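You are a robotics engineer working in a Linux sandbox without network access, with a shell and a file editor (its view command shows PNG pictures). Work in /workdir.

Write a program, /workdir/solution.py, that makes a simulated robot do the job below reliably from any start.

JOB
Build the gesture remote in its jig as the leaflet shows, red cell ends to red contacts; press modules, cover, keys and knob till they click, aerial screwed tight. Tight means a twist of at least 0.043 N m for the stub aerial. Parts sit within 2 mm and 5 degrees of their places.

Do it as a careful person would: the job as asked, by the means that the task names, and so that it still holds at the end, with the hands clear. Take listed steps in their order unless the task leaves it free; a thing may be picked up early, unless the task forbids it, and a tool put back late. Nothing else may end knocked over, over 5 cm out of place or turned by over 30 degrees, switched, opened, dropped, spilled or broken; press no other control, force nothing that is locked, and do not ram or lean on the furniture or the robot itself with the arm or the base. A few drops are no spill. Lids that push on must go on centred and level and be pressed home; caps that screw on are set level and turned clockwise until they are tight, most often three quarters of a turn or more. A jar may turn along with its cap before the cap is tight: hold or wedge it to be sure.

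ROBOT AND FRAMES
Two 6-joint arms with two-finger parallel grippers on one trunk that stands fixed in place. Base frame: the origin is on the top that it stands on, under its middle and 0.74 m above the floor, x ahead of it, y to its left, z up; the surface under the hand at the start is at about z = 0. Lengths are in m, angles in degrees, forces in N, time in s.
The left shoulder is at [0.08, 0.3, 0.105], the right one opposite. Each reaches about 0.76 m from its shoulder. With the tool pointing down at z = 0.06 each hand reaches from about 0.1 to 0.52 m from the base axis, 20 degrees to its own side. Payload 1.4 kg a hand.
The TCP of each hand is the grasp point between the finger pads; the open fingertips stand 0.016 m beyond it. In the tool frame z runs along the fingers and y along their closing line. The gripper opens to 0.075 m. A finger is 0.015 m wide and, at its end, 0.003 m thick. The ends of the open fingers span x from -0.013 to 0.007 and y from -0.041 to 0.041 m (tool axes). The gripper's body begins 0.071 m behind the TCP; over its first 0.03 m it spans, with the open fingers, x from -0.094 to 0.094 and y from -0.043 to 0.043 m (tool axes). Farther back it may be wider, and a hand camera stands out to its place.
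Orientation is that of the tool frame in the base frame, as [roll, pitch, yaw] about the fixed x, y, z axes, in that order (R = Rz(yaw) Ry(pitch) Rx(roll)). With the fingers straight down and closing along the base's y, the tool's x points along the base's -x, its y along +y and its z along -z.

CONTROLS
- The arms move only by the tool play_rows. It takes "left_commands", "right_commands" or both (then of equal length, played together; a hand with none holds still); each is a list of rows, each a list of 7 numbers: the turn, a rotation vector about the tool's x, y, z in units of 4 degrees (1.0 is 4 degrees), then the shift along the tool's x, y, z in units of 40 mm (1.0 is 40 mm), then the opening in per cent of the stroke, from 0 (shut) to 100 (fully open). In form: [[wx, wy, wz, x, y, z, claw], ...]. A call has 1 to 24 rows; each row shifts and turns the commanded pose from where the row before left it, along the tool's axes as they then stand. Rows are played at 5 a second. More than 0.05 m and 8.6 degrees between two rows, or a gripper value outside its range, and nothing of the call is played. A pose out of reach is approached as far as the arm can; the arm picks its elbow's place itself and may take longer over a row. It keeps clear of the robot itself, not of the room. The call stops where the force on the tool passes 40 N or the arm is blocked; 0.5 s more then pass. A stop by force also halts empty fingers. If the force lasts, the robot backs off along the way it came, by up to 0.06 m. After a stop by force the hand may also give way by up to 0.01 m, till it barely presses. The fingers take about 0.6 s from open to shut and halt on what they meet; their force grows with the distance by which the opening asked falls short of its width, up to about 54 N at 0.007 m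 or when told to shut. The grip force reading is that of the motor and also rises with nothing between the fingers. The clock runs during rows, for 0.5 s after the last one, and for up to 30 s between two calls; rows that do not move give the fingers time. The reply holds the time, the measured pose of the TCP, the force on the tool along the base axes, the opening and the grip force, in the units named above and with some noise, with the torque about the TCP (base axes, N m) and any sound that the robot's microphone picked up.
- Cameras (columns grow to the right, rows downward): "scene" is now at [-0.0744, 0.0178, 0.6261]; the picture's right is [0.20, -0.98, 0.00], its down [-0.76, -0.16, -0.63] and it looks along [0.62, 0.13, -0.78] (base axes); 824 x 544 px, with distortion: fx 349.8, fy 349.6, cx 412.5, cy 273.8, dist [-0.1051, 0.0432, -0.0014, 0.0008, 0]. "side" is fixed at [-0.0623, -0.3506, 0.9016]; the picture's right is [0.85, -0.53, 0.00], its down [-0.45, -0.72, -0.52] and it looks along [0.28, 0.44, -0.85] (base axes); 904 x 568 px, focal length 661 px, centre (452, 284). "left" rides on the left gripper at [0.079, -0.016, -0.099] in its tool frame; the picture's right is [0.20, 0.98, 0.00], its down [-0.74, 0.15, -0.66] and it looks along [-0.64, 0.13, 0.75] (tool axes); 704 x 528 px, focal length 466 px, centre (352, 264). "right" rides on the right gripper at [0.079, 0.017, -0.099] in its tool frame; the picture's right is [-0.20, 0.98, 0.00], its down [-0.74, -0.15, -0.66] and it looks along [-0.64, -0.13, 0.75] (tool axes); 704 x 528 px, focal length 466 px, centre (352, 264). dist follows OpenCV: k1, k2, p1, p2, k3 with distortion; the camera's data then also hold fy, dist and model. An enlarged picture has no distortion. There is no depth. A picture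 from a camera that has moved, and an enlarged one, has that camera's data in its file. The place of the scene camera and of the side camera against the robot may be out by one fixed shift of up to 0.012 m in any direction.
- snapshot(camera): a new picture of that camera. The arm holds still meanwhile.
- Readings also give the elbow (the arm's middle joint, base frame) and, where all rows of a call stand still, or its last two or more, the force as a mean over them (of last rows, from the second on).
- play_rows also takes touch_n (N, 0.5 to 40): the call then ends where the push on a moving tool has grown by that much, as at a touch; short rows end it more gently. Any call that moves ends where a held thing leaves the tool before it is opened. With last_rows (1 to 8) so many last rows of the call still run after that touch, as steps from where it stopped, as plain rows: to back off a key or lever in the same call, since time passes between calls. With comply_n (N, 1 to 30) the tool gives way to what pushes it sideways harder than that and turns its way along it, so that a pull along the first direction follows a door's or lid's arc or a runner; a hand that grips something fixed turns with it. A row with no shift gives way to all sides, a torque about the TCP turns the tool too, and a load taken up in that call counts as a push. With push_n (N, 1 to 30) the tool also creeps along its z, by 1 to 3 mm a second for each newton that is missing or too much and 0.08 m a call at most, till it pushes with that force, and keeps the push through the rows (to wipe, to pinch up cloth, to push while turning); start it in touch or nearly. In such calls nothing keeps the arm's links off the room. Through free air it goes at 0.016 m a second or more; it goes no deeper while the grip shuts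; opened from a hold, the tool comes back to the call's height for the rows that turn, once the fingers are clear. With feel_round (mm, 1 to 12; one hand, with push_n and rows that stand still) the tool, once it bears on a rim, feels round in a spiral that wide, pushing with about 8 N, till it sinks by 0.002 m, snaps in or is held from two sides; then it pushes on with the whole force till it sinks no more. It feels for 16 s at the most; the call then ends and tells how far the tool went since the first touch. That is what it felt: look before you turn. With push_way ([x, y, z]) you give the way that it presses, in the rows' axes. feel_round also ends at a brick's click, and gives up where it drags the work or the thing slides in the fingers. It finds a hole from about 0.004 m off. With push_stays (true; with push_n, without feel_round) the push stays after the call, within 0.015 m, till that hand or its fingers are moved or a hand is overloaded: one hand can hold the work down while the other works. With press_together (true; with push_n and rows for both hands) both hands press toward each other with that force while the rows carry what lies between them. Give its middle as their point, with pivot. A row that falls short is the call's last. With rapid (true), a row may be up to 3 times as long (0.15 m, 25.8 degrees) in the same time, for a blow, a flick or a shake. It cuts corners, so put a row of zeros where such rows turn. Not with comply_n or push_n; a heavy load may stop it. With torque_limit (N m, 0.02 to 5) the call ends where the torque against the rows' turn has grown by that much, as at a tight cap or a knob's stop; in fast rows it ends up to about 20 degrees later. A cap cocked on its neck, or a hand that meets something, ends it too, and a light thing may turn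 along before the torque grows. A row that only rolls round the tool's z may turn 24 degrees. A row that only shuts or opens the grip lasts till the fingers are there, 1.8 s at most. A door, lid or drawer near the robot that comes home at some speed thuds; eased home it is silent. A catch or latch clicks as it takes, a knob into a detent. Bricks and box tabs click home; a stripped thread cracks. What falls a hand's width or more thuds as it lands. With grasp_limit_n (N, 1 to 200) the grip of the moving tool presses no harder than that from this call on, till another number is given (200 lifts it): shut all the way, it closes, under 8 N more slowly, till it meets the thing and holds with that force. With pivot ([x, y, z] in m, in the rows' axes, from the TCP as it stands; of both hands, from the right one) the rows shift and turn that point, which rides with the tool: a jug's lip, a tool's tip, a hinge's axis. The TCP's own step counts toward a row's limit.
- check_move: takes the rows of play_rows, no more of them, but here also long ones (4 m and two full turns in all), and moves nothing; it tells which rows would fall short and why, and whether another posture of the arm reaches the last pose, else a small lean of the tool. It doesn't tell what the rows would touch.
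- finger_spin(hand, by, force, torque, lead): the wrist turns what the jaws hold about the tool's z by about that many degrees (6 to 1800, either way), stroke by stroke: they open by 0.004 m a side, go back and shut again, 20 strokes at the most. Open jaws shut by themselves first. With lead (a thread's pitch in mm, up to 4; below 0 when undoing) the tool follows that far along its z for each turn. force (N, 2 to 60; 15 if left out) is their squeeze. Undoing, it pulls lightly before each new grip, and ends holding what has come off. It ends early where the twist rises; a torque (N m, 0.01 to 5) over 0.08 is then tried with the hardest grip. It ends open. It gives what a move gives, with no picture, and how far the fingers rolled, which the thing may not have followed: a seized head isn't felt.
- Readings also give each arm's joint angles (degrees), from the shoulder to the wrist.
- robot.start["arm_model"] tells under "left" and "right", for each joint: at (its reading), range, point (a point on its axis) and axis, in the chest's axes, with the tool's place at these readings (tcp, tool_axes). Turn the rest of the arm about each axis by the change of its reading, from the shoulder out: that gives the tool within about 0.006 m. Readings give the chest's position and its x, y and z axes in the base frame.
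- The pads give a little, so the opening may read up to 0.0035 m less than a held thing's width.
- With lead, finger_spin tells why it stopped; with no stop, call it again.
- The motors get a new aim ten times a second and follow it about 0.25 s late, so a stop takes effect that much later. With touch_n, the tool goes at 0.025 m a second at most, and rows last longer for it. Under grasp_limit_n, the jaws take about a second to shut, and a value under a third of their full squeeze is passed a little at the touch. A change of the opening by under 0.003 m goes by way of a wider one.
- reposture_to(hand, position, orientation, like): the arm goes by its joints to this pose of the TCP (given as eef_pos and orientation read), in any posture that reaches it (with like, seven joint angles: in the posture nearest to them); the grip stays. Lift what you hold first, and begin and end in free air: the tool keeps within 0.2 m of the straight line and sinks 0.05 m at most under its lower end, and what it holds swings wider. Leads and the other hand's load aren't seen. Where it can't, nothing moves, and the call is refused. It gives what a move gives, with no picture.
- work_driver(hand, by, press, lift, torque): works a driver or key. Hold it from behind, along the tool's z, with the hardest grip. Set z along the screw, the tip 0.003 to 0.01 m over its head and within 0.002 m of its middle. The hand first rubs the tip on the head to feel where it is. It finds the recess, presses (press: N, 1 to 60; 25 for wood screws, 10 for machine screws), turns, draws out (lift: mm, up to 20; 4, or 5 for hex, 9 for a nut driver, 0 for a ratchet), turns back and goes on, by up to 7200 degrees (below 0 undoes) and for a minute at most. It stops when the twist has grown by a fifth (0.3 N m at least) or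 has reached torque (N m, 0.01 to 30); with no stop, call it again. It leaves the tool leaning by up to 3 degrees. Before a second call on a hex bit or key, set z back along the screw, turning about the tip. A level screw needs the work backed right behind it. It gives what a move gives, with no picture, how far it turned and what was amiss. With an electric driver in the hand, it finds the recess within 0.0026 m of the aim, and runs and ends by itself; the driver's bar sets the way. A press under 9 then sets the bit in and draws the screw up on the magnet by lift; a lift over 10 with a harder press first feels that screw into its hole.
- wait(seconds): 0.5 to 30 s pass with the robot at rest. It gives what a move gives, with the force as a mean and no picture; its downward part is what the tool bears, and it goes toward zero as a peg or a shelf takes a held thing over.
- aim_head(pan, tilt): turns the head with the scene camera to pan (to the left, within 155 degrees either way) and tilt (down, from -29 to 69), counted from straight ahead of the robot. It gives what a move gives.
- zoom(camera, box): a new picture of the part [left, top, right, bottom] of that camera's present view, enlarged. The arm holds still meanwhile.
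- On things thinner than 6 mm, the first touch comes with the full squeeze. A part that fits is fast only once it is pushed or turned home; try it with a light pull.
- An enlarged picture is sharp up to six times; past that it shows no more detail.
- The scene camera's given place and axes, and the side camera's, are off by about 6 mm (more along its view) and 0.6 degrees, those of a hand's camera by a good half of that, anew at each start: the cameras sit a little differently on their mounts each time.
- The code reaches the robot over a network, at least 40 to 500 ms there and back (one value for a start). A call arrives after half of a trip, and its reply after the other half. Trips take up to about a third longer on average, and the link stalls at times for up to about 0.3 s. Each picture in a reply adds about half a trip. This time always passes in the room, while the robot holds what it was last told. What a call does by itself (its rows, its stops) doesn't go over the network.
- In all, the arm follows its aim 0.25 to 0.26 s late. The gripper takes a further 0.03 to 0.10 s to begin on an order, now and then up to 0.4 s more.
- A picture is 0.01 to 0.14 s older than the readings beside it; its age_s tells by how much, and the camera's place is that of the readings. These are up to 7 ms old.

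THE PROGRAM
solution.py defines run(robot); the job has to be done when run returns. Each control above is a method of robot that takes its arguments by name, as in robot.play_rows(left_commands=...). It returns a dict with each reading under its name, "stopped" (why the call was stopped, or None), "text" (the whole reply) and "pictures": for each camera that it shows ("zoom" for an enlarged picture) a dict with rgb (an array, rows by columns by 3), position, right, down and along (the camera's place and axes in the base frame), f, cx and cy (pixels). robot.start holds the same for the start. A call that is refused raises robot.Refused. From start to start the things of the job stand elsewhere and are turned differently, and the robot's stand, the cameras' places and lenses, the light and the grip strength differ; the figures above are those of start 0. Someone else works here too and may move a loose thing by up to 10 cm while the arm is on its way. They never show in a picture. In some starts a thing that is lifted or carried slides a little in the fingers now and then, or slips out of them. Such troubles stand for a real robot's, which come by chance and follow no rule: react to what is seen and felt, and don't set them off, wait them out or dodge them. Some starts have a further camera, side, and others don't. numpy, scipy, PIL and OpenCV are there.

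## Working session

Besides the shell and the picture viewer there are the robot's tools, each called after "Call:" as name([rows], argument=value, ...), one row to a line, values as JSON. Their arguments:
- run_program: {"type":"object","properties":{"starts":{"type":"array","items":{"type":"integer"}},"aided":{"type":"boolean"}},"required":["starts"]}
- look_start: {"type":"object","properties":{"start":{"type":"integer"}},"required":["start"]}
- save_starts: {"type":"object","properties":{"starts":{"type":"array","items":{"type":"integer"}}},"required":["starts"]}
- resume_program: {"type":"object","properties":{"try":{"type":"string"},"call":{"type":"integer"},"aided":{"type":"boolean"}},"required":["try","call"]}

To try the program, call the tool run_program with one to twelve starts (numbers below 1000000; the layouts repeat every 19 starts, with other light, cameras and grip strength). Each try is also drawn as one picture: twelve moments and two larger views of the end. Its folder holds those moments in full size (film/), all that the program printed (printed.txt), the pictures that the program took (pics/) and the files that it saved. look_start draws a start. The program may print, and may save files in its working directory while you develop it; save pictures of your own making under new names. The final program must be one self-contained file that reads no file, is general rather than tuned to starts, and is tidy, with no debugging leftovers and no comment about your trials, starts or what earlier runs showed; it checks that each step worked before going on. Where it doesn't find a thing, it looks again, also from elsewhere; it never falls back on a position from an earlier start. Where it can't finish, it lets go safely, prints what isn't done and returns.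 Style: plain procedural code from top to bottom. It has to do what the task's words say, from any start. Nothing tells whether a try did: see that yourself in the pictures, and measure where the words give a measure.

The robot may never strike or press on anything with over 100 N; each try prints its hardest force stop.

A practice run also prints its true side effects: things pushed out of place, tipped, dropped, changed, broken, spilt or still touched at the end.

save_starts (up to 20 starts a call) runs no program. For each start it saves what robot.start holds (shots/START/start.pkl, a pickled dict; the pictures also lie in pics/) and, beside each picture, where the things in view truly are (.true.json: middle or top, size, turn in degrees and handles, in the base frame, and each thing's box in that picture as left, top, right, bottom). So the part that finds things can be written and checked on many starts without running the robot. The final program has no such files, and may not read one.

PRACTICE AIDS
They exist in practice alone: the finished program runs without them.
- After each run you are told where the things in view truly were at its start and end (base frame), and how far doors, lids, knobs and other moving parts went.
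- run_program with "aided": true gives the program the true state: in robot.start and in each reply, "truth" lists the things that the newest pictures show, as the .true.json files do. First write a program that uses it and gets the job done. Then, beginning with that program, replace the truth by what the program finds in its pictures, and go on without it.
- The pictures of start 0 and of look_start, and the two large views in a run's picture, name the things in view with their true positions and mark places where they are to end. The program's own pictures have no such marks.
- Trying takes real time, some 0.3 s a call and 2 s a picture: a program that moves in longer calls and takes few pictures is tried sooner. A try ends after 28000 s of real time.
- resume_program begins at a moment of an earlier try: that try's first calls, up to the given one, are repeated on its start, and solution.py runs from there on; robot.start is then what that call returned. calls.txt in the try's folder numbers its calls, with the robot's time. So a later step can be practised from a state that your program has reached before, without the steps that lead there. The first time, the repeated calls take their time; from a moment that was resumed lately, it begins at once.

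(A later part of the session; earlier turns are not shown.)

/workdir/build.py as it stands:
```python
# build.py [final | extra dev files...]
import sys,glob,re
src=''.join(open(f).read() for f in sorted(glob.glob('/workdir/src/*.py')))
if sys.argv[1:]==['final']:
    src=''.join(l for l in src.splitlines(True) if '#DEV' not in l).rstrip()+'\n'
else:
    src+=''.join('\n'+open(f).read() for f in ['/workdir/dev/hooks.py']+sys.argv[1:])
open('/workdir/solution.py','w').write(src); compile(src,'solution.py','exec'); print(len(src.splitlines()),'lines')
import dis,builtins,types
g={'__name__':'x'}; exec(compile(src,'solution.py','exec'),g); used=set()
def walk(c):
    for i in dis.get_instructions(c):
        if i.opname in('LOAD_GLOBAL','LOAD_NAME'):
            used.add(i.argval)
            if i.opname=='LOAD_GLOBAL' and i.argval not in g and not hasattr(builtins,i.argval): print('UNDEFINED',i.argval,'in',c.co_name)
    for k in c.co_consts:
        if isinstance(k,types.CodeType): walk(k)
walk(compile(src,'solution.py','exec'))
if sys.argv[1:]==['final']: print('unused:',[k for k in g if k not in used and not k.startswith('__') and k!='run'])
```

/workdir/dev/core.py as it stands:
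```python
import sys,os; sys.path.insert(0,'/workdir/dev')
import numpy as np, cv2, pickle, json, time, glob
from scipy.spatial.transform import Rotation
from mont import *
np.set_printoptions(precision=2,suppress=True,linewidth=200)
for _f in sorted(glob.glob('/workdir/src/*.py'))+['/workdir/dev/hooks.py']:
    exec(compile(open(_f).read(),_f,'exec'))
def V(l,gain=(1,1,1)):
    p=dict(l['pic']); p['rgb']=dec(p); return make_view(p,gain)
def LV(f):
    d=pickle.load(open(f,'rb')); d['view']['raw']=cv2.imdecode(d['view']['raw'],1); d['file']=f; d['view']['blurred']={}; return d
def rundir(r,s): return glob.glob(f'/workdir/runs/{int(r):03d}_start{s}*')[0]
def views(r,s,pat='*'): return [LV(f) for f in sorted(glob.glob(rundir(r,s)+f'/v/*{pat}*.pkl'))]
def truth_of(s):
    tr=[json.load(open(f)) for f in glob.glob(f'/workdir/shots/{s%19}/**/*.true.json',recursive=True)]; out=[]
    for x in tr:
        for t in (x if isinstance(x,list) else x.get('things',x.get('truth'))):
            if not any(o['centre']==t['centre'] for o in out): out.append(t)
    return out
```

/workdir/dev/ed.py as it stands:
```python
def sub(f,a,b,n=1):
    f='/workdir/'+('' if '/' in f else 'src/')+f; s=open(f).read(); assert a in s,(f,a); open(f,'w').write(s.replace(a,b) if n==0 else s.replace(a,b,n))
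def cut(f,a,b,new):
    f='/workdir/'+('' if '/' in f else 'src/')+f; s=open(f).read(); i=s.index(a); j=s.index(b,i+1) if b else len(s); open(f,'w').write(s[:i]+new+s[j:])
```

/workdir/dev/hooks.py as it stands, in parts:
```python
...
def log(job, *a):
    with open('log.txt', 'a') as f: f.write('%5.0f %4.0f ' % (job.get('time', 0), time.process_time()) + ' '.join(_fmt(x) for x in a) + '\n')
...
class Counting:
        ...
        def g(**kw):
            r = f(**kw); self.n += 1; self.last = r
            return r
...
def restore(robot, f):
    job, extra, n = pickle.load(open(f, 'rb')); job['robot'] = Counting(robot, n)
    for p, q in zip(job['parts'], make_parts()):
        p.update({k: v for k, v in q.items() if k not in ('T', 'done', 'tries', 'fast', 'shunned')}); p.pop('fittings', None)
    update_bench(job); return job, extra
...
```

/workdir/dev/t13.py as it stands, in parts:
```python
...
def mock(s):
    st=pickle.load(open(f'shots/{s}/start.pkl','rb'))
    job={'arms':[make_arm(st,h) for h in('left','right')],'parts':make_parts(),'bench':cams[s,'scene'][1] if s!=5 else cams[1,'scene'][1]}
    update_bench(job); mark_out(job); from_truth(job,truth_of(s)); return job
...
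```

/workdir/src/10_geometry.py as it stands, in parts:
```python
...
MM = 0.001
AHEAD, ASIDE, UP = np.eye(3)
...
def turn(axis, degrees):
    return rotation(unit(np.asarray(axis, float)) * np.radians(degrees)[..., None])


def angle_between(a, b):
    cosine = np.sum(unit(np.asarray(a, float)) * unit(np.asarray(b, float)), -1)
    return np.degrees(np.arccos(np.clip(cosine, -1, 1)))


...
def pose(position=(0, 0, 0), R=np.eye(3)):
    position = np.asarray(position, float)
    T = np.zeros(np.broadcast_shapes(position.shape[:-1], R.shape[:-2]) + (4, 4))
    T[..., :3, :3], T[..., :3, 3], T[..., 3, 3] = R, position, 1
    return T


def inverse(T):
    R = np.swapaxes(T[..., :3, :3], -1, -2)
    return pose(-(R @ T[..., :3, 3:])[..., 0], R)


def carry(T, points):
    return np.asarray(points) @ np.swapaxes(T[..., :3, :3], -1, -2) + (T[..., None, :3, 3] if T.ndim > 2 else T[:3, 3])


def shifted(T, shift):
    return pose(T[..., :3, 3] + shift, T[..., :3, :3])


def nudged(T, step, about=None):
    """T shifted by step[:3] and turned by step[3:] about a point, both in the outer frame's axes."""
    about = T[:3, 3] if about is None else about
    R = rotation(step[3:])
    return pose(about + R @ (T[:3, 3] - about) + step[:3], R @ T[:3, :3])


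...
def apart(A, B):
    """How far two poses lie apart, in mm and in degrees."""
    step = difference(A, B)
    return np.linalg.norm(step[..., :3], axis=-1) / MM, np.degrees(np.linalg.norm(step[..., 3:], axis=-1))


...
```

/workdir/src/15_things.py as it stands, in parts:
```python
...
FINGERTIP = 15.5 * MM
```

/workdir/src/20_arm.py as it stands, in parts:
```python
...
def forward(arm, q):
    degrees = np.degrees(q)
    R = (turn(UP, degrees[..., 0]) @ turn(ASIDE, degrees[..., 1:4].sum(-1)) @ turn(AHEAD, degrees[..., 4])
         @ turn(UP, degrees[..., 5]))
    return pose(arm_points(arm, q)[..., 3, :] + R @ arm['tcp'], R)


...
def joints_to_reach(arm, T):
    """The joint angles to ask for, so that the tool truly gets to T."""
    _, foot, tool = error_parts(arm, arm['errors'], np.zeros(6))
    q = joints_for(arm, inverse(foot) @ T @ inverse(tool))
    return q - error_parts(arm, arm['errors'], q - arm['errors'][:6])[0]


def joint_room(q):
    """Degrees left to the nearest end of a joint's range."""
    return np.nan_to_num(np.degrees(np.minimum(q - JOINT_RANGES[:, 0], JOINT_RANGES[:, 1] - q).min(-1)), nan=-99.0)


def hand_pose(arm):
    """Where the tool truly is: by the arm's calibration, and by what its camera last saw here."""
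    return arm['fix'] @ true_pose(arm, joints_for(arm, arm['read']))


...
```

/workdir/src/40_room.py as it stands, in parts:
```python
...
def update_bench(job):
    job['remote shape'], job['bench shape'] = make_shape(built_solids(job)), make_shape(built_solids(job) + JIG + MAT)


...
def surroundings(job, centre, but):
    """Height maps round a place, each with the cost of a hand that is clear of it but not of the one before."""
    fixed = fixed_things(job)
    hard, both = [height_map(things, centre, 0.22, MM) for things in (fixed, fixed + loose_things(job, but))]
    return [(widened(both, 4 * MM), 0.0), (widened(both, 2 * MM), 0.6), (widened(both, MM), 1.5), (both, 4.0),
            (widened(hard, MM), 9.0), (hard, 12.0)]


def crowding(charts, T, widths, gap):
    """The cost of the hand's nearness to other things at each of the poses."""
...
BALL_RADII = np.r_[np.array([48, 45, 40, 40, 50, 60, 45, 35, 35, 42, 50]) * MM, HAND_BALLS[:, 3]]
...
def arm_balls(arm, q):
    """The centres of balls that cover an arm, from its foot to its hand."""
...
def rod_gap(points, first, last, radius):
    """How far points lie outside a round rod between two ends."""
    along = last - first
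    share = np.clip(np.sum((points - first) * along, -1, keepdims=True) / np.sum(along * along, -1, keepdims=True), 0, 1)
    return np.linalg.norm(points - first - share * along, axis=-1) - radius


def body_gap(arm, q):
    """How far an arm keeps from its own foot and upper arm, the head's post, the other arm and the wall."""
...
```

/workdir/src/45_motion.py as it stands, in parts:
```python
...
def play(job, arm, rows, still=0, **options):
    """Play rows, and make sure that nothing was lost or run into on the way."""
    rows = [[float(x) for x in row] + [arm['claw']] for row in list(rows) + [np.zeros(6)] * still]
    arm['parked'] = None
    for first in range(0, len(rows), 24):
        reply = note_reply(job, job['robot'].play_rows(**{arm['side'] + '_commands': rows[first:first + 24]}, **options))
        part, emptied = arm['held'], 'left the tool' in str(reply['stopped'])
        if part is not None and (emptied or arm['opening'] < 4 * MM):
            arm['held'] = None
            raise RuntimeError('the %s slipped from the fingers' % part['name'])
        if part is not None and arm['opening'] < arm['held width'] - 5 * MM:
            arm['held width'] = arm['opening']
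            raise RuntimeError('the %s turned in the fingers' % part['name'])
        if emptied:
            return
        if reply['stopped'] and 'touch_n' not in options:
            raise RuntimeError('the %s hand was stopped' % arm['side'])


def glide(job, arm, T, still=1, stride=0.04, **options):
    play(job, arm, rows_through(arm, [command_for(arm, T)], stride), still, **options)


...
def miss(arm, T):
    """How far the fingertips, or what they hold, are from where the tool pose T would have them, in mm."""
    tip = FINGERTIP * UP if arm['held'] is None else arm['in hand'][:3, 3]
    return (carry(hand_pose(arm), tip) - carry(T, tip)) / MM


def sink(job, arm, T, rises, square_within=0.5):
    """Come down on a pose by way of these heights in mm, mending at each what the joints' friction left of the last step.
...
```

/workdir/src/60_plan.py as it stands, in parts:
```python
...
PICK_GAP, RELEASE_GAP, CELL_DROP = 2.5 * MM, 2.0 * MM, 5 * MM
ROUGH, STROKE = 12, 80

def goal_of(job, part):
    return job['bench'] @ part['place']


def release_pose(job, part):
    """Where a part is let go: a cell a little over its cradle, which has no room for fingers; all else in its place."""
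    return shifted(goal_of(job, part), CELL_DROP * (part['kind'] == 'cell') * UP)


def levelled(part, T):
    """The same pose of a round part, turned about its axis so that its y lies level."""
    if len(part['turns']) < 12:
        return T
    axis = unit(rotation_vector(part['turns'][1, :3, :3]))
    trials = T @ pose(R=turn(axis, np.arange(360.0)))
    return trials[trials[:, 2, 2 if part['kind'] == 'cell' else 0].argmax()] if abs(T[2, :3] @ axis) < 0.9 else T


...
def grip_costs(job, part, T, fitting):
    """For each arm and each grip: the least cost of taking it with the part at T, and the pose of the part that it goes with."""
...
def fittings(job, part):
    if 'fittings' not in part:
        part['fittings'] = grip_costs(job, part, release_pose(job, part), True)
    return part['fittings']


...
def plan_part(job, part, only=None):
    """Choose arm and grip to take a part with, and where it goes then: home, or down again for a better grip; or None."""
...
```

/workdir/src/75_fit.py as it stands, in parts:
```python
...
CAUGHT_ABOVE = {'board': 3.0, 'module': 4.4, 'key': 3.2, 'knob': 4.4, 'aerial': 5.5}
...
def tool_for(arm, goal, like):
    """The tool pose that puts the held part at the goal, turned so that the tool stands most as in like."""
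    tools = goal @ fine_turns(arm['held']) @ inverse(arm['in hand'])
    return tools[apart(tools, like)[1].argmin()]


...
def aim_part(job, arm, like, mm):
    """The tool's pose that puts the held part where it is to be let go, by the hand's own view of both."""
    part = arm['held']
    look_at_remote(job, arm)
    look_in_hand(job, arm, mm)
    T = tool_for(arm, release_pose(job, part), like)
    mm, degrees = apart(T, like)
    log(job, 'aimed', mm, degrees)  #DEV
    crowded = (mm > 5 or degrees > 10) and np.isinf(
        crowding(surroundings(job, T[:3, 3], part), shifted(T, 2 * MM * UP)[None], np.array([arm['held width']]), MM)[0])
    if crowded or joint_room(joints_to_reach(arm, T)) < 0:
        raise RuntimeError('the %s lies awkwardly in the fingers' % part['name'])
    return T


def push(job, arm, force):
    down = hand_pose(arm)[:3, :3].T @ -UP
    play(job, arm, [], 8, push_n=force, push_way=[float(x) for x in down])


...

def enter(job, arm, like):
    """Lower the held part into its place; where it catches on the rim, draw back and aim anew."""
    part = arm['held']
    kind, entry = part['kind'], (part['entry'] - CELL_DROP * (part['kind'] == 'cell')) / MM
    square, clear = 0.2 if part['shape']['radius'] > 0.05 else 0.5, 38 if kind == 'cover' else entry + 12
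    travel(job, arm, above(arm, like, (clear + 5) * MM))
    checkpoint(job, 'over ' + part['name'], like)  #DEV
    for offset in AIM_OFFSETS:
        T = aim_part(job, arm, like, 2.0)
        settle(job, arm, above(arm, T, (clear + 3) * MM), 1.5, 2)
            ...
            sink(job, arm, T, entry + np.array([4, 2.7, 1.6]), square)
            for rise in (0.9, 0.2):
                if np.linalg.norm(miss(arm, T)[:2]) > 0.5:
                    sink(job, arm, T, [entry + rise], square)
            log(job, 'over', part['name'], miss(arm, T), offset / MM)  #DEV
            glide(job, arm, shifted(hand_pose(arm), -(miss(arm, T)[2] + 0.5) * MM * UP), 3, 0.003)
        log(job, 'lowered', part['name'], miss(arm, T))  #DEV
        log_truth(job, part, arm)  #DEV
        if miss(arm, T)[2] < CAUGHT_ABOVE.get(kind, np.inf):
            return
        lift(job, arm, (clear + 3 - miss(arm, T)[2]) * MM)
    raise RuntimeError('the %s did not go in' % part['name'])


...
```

```bash
cd /workdir && cat > /tmp/t.py <<'EOF'
import sys; sys.path.insert(0,'/workdir/dev')
from t13 import *
class R: start={}; Refused=ValueError
job,_=restore(R,sorted(glob.glob('runs/021_start48/cp/*cell*'))[0]); p=job['parts'][2]
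tr=[t for t in truth_of(48) if 'cell' in t['name']]; print([(t['centre'],t['yaw']) for t in tr])
t=min(tr,key=lambda t:t['centre'][0]); p['T']=pose(t['centre'],turn(UP,t['yaw']))
a=job['arms'][0]
for err in (a['errors'],0*a['errors']):
  a['errors']=err
  T=p['T']; tools=(T@p['turns'])[:,None]@p['grips']; w=np.broadcast_to(p['widths'],tools.shape[:2])
  us=(angle_between(tools[..., :3, 2], -UP) < 52) & (np.abs(tools[..., 2, 1]) < 0.55)
  cr=crowding(surroundings(job,T[:3,3],p),tools[us],w[us],PICK_GAP); X=tools[us][np.isfinite(cr)]; W=w[us][np.isfinite(cr)]; print(len(X))
  q=joints_to_reach(a,X); ok=joint_room(q)>0; g=body_gap(a,q[ok]); print(a['side'],ok.sum())
  for i in np.argsort(-g)[:3]:
    Q=q[ok][i]; balls=arm_balls(a,Q); hand=balls[11:]; foot=a['foot']
    plate = np.stack([hand[..., 0] - foot[0] - 0.04, np.abs(np.abs(hand[..., 1]) - abs(foot[1])) - 0.103, hand[..., 2] - 0.05], -1)
    print('  gap %.0f'%(g[i]*1000),W[ok][i],np.degrees(Q).round(),'tilt %.0f'%angle_between(X[ok][i][:3,2],-UP),'read',forward(a,Q)[:3,3])
    for n,v in (('foot',rod_gap(hand, foot, foot + 0.07 * UP, 0.045)),('upper',rod_gap(hand, balls[1:2], balls[5:6], 0.04)),('plate',np.linalg.norm(plate.clip(0), axis=-1))): print('     ',n,((v-BALL_RADII[11:])*1000).round())
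EOF
python /tmp/t.py; cat dev/x_body.py
```

```text
[([0.28, -0.213, 0.025], 131.0), ([0.287, 0.189, 0.025], 126.0), ([0.113, 0.306, 0.007], -105.0)]
39
left 37
  gap -17 0.014 [ 53. -27. 152.  62.   3. -23.] tilt 10 read [0.12 0.33 0.02]
      foot [ 42.  36.  75.  29. -10.  -6. 108.  63.  38.  36.]
      upper [ 16.  12.  70.  27. -14.  38. 100.  58.  32.  64.]
      plate [ 40.  74.  16. -15.  -1. -17.  73.  45.  41.  35.]
  gap -17 0.014 [ 54. -26. 152.  62.   3. -23.] tilt 10 read [0.12 0.34 0.02]
      foot [ 46.  36.  80.  33.  -6.  -1. 112.  66.  41.  39.]
      upper [ 20.  11.  74.  31. -11.  40. 104.  61.  34.  65.]
      plate [ 40.  74.  21. -15.  -1. -17.  74.  46.  42.  36.]
  gap -17 0.014 [ 53. -27. 153.  62.   3. -23.] tilt 10 read [0.12 0.33 0.01]
      foot [ 41.  35.  75.  29. -10.  -6. 108.  63.  38.  36.]
      upper [ 15.  12.  70.  28. -14.  40. 100.  59.  32.  65.]
      plate [ 38.  73.  16. -16.  -3. -17.  72.  45.  40.  35.]
49
left 48
  gap -17 0.014 [ 42.  -7. 146.  66.  -1. -36.] tilt 25 read [0.12 0.32 0.02]
      foot [ 61.  67.  75.  31.  -0. -11. 113.  71.  54.  35.]
      upper [ 40.  41.  72.  29. -12.  26. 115.  73.  50.  66.]
      plate [ 48.  96.  11. -11.   7. -17.  84.  58.  56.  37.]
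  gap -17 0.014 [ 41.  -8. 146.  66.  -1. -37.] tilt 25 read [0.12 0.32 0.02]
      foot [ 57.  67.  70.  27.  -4. -15. 110.  67.  52.  33.]
      upper [ 36.  41.  68.  25. -15.  25. 112.  70.  48.  65.]
      plate [ 47.  95.   7. -12.   7. -17.  83.  57.  54.  36.]
  gap -20 0.014 [ 40.  -9. 147.  67.  -0. -38.] tilt 25 read [0.12 0.31 0.02]
      foot [ 53.  67.  65.  22.  -9. -20. 106.  64.  50.  30.]
      upper [ 32.  42.  63.  21. -20.  24. 108.  67.  46.  64.]
      plate [ 46.  94.   2. -12.   7. -17.  81.  55.  53.  34.]
def run(robot):
    job = make_job(robot); rng = np.random.default_rng(2); out = []
    def row(A, B, claw):
        D = inverse(A) @ B
        return [float(x) for x in np.r_[np.degrees(rotation_vector(D[:3, :3])) / 4, D[:3, 3] / 0.04]] + [claw]
    for arm, claw in ((job['arms'][0], 25.0), (job['arms'][1], 80.0), (job['arms'][1], 25.0)):
        arm['wall'], arm['keep off'], arm['claw'] = 9, POST_BALLS, claw
        play(job, arm, [], 4); n = 0
        while n < 600:
            r, a, z = rng.uniform(0.04, 0.33), rng.uniform(-100, 100), rng.uniform(0.0, 0.12) * rng.uniform(0.0, 1) + 0.018
            tilt, way = rng.uniform(0, 52), rng.uniform(0, 360)
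            T = pose(arm['foot'] + turn(UP, a) @ [r, 0, z], turn(turn(UP, way) @ AHEAD, tilt) @ tool_pose(np.zeros(3), rng.uniform(0, 360))[:3, :3])
            q = joints_for(arm, T)
            if not joint_room(q) > 2 or T[0, 3] < 0.06: continue
            own = body_gap(arm, q)
            if not -0.015 < own < 0.025: continue
            q0 = joints_for(arm, arm['read']); q1 = q.copy(); q1[1:4] = q0[1:4]
            way = forward(arm, np.vstack([np.linspace(q0, q1, 4), np.linspace(q1, q, 5)[1:]]))
            try:
                rep = robot.check_move(**{arm['side'] + '_commands': [row(A, B, claw) for A, B in zip(way, way[1:])]})
            except robot.Refused as e:
                rep = {'text': 'REFUSED ' + str(e)}
            out.append((arm['side'], claw, q, own, rep['text'])); n += 1
    pickle.dump(out, open('body.pkl', 'wb'))
```

```bash
cd /workdir && cat > /tmp/e.py <<'EOF'
import sys; sys.path.insert(0,'dev')
from ed import *
cut('src/75_fit.py',"def push(job, arm, force):","def enter(job, arm, like):",'''def push(job, arm, force, **options):
    down = hand_pose(arm)[:3, :3].T @ -UP
    play(job, arm, [], 8, push_n=force, push_way=[float(x) for x in down], **options)


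def has_room(job, arm, T):
    """Whether the arm reaches a pose, and the hand is clear of all but its load there."""
    charts = surroundings(job, T[:3, 3], arm['held'])
    return joint_room(joints_to_reach(arm, T)) > 0 and np.isfinite(crowding(charts, T[None], np.array([arm['held width']]), MM)[0])


def lower_cell(job, arm, T):
    """The flat end dips in first and is drawn up to its contact; the cell is then levelled, so that the nub clears the other."""
    goal = release_pose(job, arm['held'])
    redward, dip = goal[:3, 0], np.cross(goal[:3, 0], UP)
    poses = [nudged(T, np.r_[2 * MM * redward, np.radians(degrees) * dip], goal[:3, 3]) for degrees in (9, 6, 3)]
    dipped = next((P for P in poses if has_room(job, arm, shifted(P, 4 * MM * UP))), poses[-1])
    sink(job, arm, dipped, (13, 10, 7, 4.5))
    log(job, 'dipped', apart(dipped, T)[1], miss(arm, dipped), 'F', arm['borne'])  #DEV
    for along in (3.5, 7):
        glide(job, arm, shifted(dipped, (4 * UP - along * redward) * MM), stride=0.003)
    log(job, 'drawn', miss(arm, T))  #DEV
    glide(job, arm, shifted(T, (min(miss(arm, T) @ redward, 0) * redward + UP) * MM), stride=0.002)
    for _ in range(2):
        if miss(arm, T)[2] > 0.8:
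            glide(job, arm, shifted(hand_pose(arm), -miss(arm, T)[2] * MM * UP), stride=0.003)


''')
sub('src/75_fit.py',"""    crowded = (mm > 5 or degrees > 10) and np.isinf(
        crowding(surroundings(job, T[:3, 3], part), shifted(T, 2 * MM * UP)[None], np.array([arm['held width']]), MM)[0])
    if crowded or joint_room(joints_to_reach(arm, T)) < 0:
""","""    if (mm > 5 or degrees > 10) and not has_room(job, arm, shifted(T, 2 * MM * UP)):
""")
sub('src/75_fit.py',"""        if miss(arm, T)[2] < CAUGHT_ABOVE.get(kind, np.inf):
            return
""","""        if miss(arm, T)[2] > CAUGHT_ABOVE.get(kind, np.inf):
            push(job, arm, 8, feel_round=3)
            log(job, 'felt', part['name'], miss(arm, T), part['fast'], job['robot'].last['text'][:300].replace('\\n', ' '))  #DEV
        if part['fast'] or miss(arm, T)[2] < CAUGHT_ABOVE.get(kind, np.inf):
            return
""")
sub('src/75_fit.py',"""where it catches on the rim, draw back and aim anew.""","""where it catches on the rim, feel round for the way in, or draw back and aim anew.""")
sub('src/45_motion.py',"""if reply['stopped'] and 'touch_n' not in options:""","""if reply['stopped'] and not {'touch_n', 'feel_round'} & set(options):""")
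EOF
python /tmp/e.py; cat > /tmp/t.py <<'EOF'
import sys; sys.path.insert(0,'/workdir/dev')
from t13 import *
class R: start={}; Refused=ValueError
job,like=restore(R,'runs/024_start64/cp/0148_over_cell.pkl'); arm=job['arms'][1]; T=tool_for(arm,release_pose(job,arm['held']),like)
goal=release_pose(job,arm['held']); redward, dip = goal[:3, 0], np.cross(goal[:3, 0], UP)
P=nudged(T, np.r_[2 * MM * redward, np.radians(9) * dip], goal[:3, 3]); C=inverse(job['bench'])@P@arm['in hand']
print(carry(C,np.array([[-25,0,0],[25,0,0]])*MM)/MM, has_room(job,arm,shifted(P,4*MM*UP)), has_room(job,arm,T))
EOF
python /tmp/t.py; python build.py
```

```text
[[-22.69 -28.    11.49]
 [ 26.69 -28.    19.31]] False True
2395 lines
```

```bash
cd /workdir && cat > /tmp/e.py <<'EOF'
import sys; sys.path.insert(0,'dev')
from ed import *
sub('src/60_plan.py','''def levelled(part, T):''','''def dipped(job, part, T):
    """A pose of a cell or the tool, tipped so that the cell's flat end goes into the cradle first."""
    goal = release_pose(job, part)
    return nudged(T, np.r_[2 * MM * goal[:3, 0], np.radians(CELL_DIP) * np.cross(goal[:3, 0], UP)], goal[:3, 3])


def levelled(part, T):''')
sub('src/60_plan.py',"ROUGH, STROKE = 12, 80","CELL_DIP, ROUGH, STROKE = 8, 12, 80")
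sub('src/60_plan.py',"""        part['fittings'] = grip_costs(job, part, release_pose(job, part), True)
""","""        T = release_pose(job, part)
        costs, goals = grip_costs(job, part, T, True)
        if part['kind'] == 'cell':
            costs = np.maximum(costs, grip_costs(job, part, shifted(dipped(job, part, T), 4 * MM * UP), True)[0])
        part['fittings'] = costs, goals
""")
sub('src/75_fit.py',"""    goal = release_pose(job, arm['held'])
    redward, dip = goal[:3, 0], np.cross(goal[:3, 0], UP)
    poses = [nudged(T, np.r_[2 * MM * redward, np.radians(degrees) * dip], goal[:3, 3]) for degrees in (9, 6, 3)]
    dipped = next((P for P in poses if has_room(job, arm, shifted(P, 4 * MM * UP))), poses[-1])
    sink(job, arm, dipped, (13, 10, 7, 4.5))
    log(job, 'dipped', apart(dipped, T)[1], miss(arm, dipped), 'F', arm['borne'])  #DEV
    for along in (3.5, 7):
        glide(job, arm, shifted(dipped, (4 * UP - along * redward) * MM), stride=0.003)
""","""    redward, tipped_in = goal_of(job, arm['held'])[:3, 0], dipped(job, arm['held'], T)
    sink(job, arm, tipped_in, (13, 10, 7, 4.5))
    log(job, 'dipped', apart(hand_pose(arm), T)[1], miss(arm, tipped_in), 'F', arm['borne'])  #DEV
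    for along in (3.5, 6):
        glide(job, arm, shifted(tipped_in, (4 * UP - along * redward) * MM), stride=0.003)
""")
sub('src/75_fit.py','''def has_room(job, arm, T):
    """Whether the arm reaches a pose, and the hand is clear of all but its load there."""
    charts = surroundings(job, T[:3, 3], arm['held'])
    return joint_room(joints_to_reach(arm, T)) > 0 and np.isfinite(crowding(charts, T[None], np.array([arm['held width']]), MM)[0])


''','')
sub('src/75_fit.py',"""    if (mm > 5 or degrees > 10) and not has_room(job, arm, shifted(T, 2 * MM * UP)):
""","""    crowded = (mm > 5 or degrees > 10) and np.isinf(
        crowding(surroundings(job, T[:3, 3], part), shifted(T, 2 * MM * UP)[None], np.array([arm['held width']]), MM)[0])
    if crowded or joint_room(joints_to_reach(arm, T)) < 0:
""")
EOF
python /tmp/e.py; cat > /tmp/t.py <<'EOF'
import sys; sys.path.insert(0,'/workdir/dev')
from t13 import *
for s in range(19):
    job=mock(s); out=[]
    for p in job['parts'][:3]:
        if p['T'] is None: out.append('unseen'); continue
        pl=plan_part(job,p)
        if pl is None: out.append('none')
        else:
            g=p['grips'][pl['grip']]; a=pl['from']@g; b=pl['to']@g
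            out.append('%s%.1f%s(%.0f,%.0f) s%.0f n%d'%(pl['arm']['side'][0],pl['cost'],'' if pl['home'] else '>',angle_between(a[:3,2],-UP),angle_between(b[:3,2],-UP),carry(g,FINGERTIP*UP)[0]*1000,np.isfinite(fittings(job,p)[0]).sum()))
        p['done']=True; update_bench(job)
    print(s,' | '.join(out))
EOF
python /tmp/t.py; python build.py
```

```text
0 l2.6(0,0) s14 n71 | l1.3(10,10) s4 n208 | l2.9(0,0) s14 n36
1 l4.1(25,20) s16 n59 | l4.5>(0,0) s10 n171 | l2.5(0,0) s14 n31
2 l2.8(10,10) s15 n55 | r1.2(0,0) s-5 n144 | l2.4(0,0) s14 n29
3 l1.7(0,0) s14 n59 | r2.6(16,20) s-3 n161 | l2.5(0,0) s14 n34
4 r3.2(10,10) s14 n61 | r13.3(18,18) s5 n153 | r6.2(10,10) s-14 n30
5 l3.9(15,0) s14 n59 | l1.1(0,0) s0 n171 | l2.2(0,0) s14 n31
6 l2.0(0,0) s14 n59 | l1.1(0,0) s0 n172 | l5.2>(0,0) s0 n31
7 l4.7(20,20) s-14 n59 | l1.0(0,0) s0 n172 | l2.5(0,0) s14 n31
8 l6.7>(15,0) s0 n56 | l0.9(10,10) s-1 n144 | r3.0(0,0) s14 n29
9 r2.7(0,0) s14 n69 | r0.8(0,0) s-5 n199 | r5.4(18,10) s14 n36
10 r3.0(0,0) s14 n61 | l1.9(10,10) s-1 n153 | none
11 l5.0>(3,15) s2 n77 | r2.5(0,0) s-10 n216 | r3.4(15,0) s14 n42
12 r3.1(10,10) s14 n61 | l3.9>(0,0) s0 n153 | r2.7(0,0) s14 n30
13 r2.6(0,0) s14 n61 | r0.4(0,0) s0 n153 | r2.5(0,0) s14 n30
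14 l3.6(23,10) s-14 n61 | r0.9(0,0) s0 n153 | l3.5(21,10) s-14 n30
15 r3.6(10,10) s-15 n56 | l3.4>(0,0) s0 n145 | l5.5>(0,0) s0 n29
16 r3.0(0,0) s14 n61 | r0.8(0,0) s0 n153 | l2.8(10,10) s15 n30
17 l3.7(18,10) s-14 n61 | r0.9(0,0) s0 n153 | r6.8(30,30) s9 n30
18 l2.0(0,0) s14 n59 | l1.6(0,0) s0 n171 | l2.8(10,10) s15 n31
2398 lines
```

```bash
cd /workdir && free -m | head -2; cat /sys/fs/cgroup/memory.max 2>/dev/null; cp solution.py /tmp/sol_025.py
```

```text
               total        used        free      shared  buff/cache   available
Mem:            3984         379        3447          13         387        3605
```

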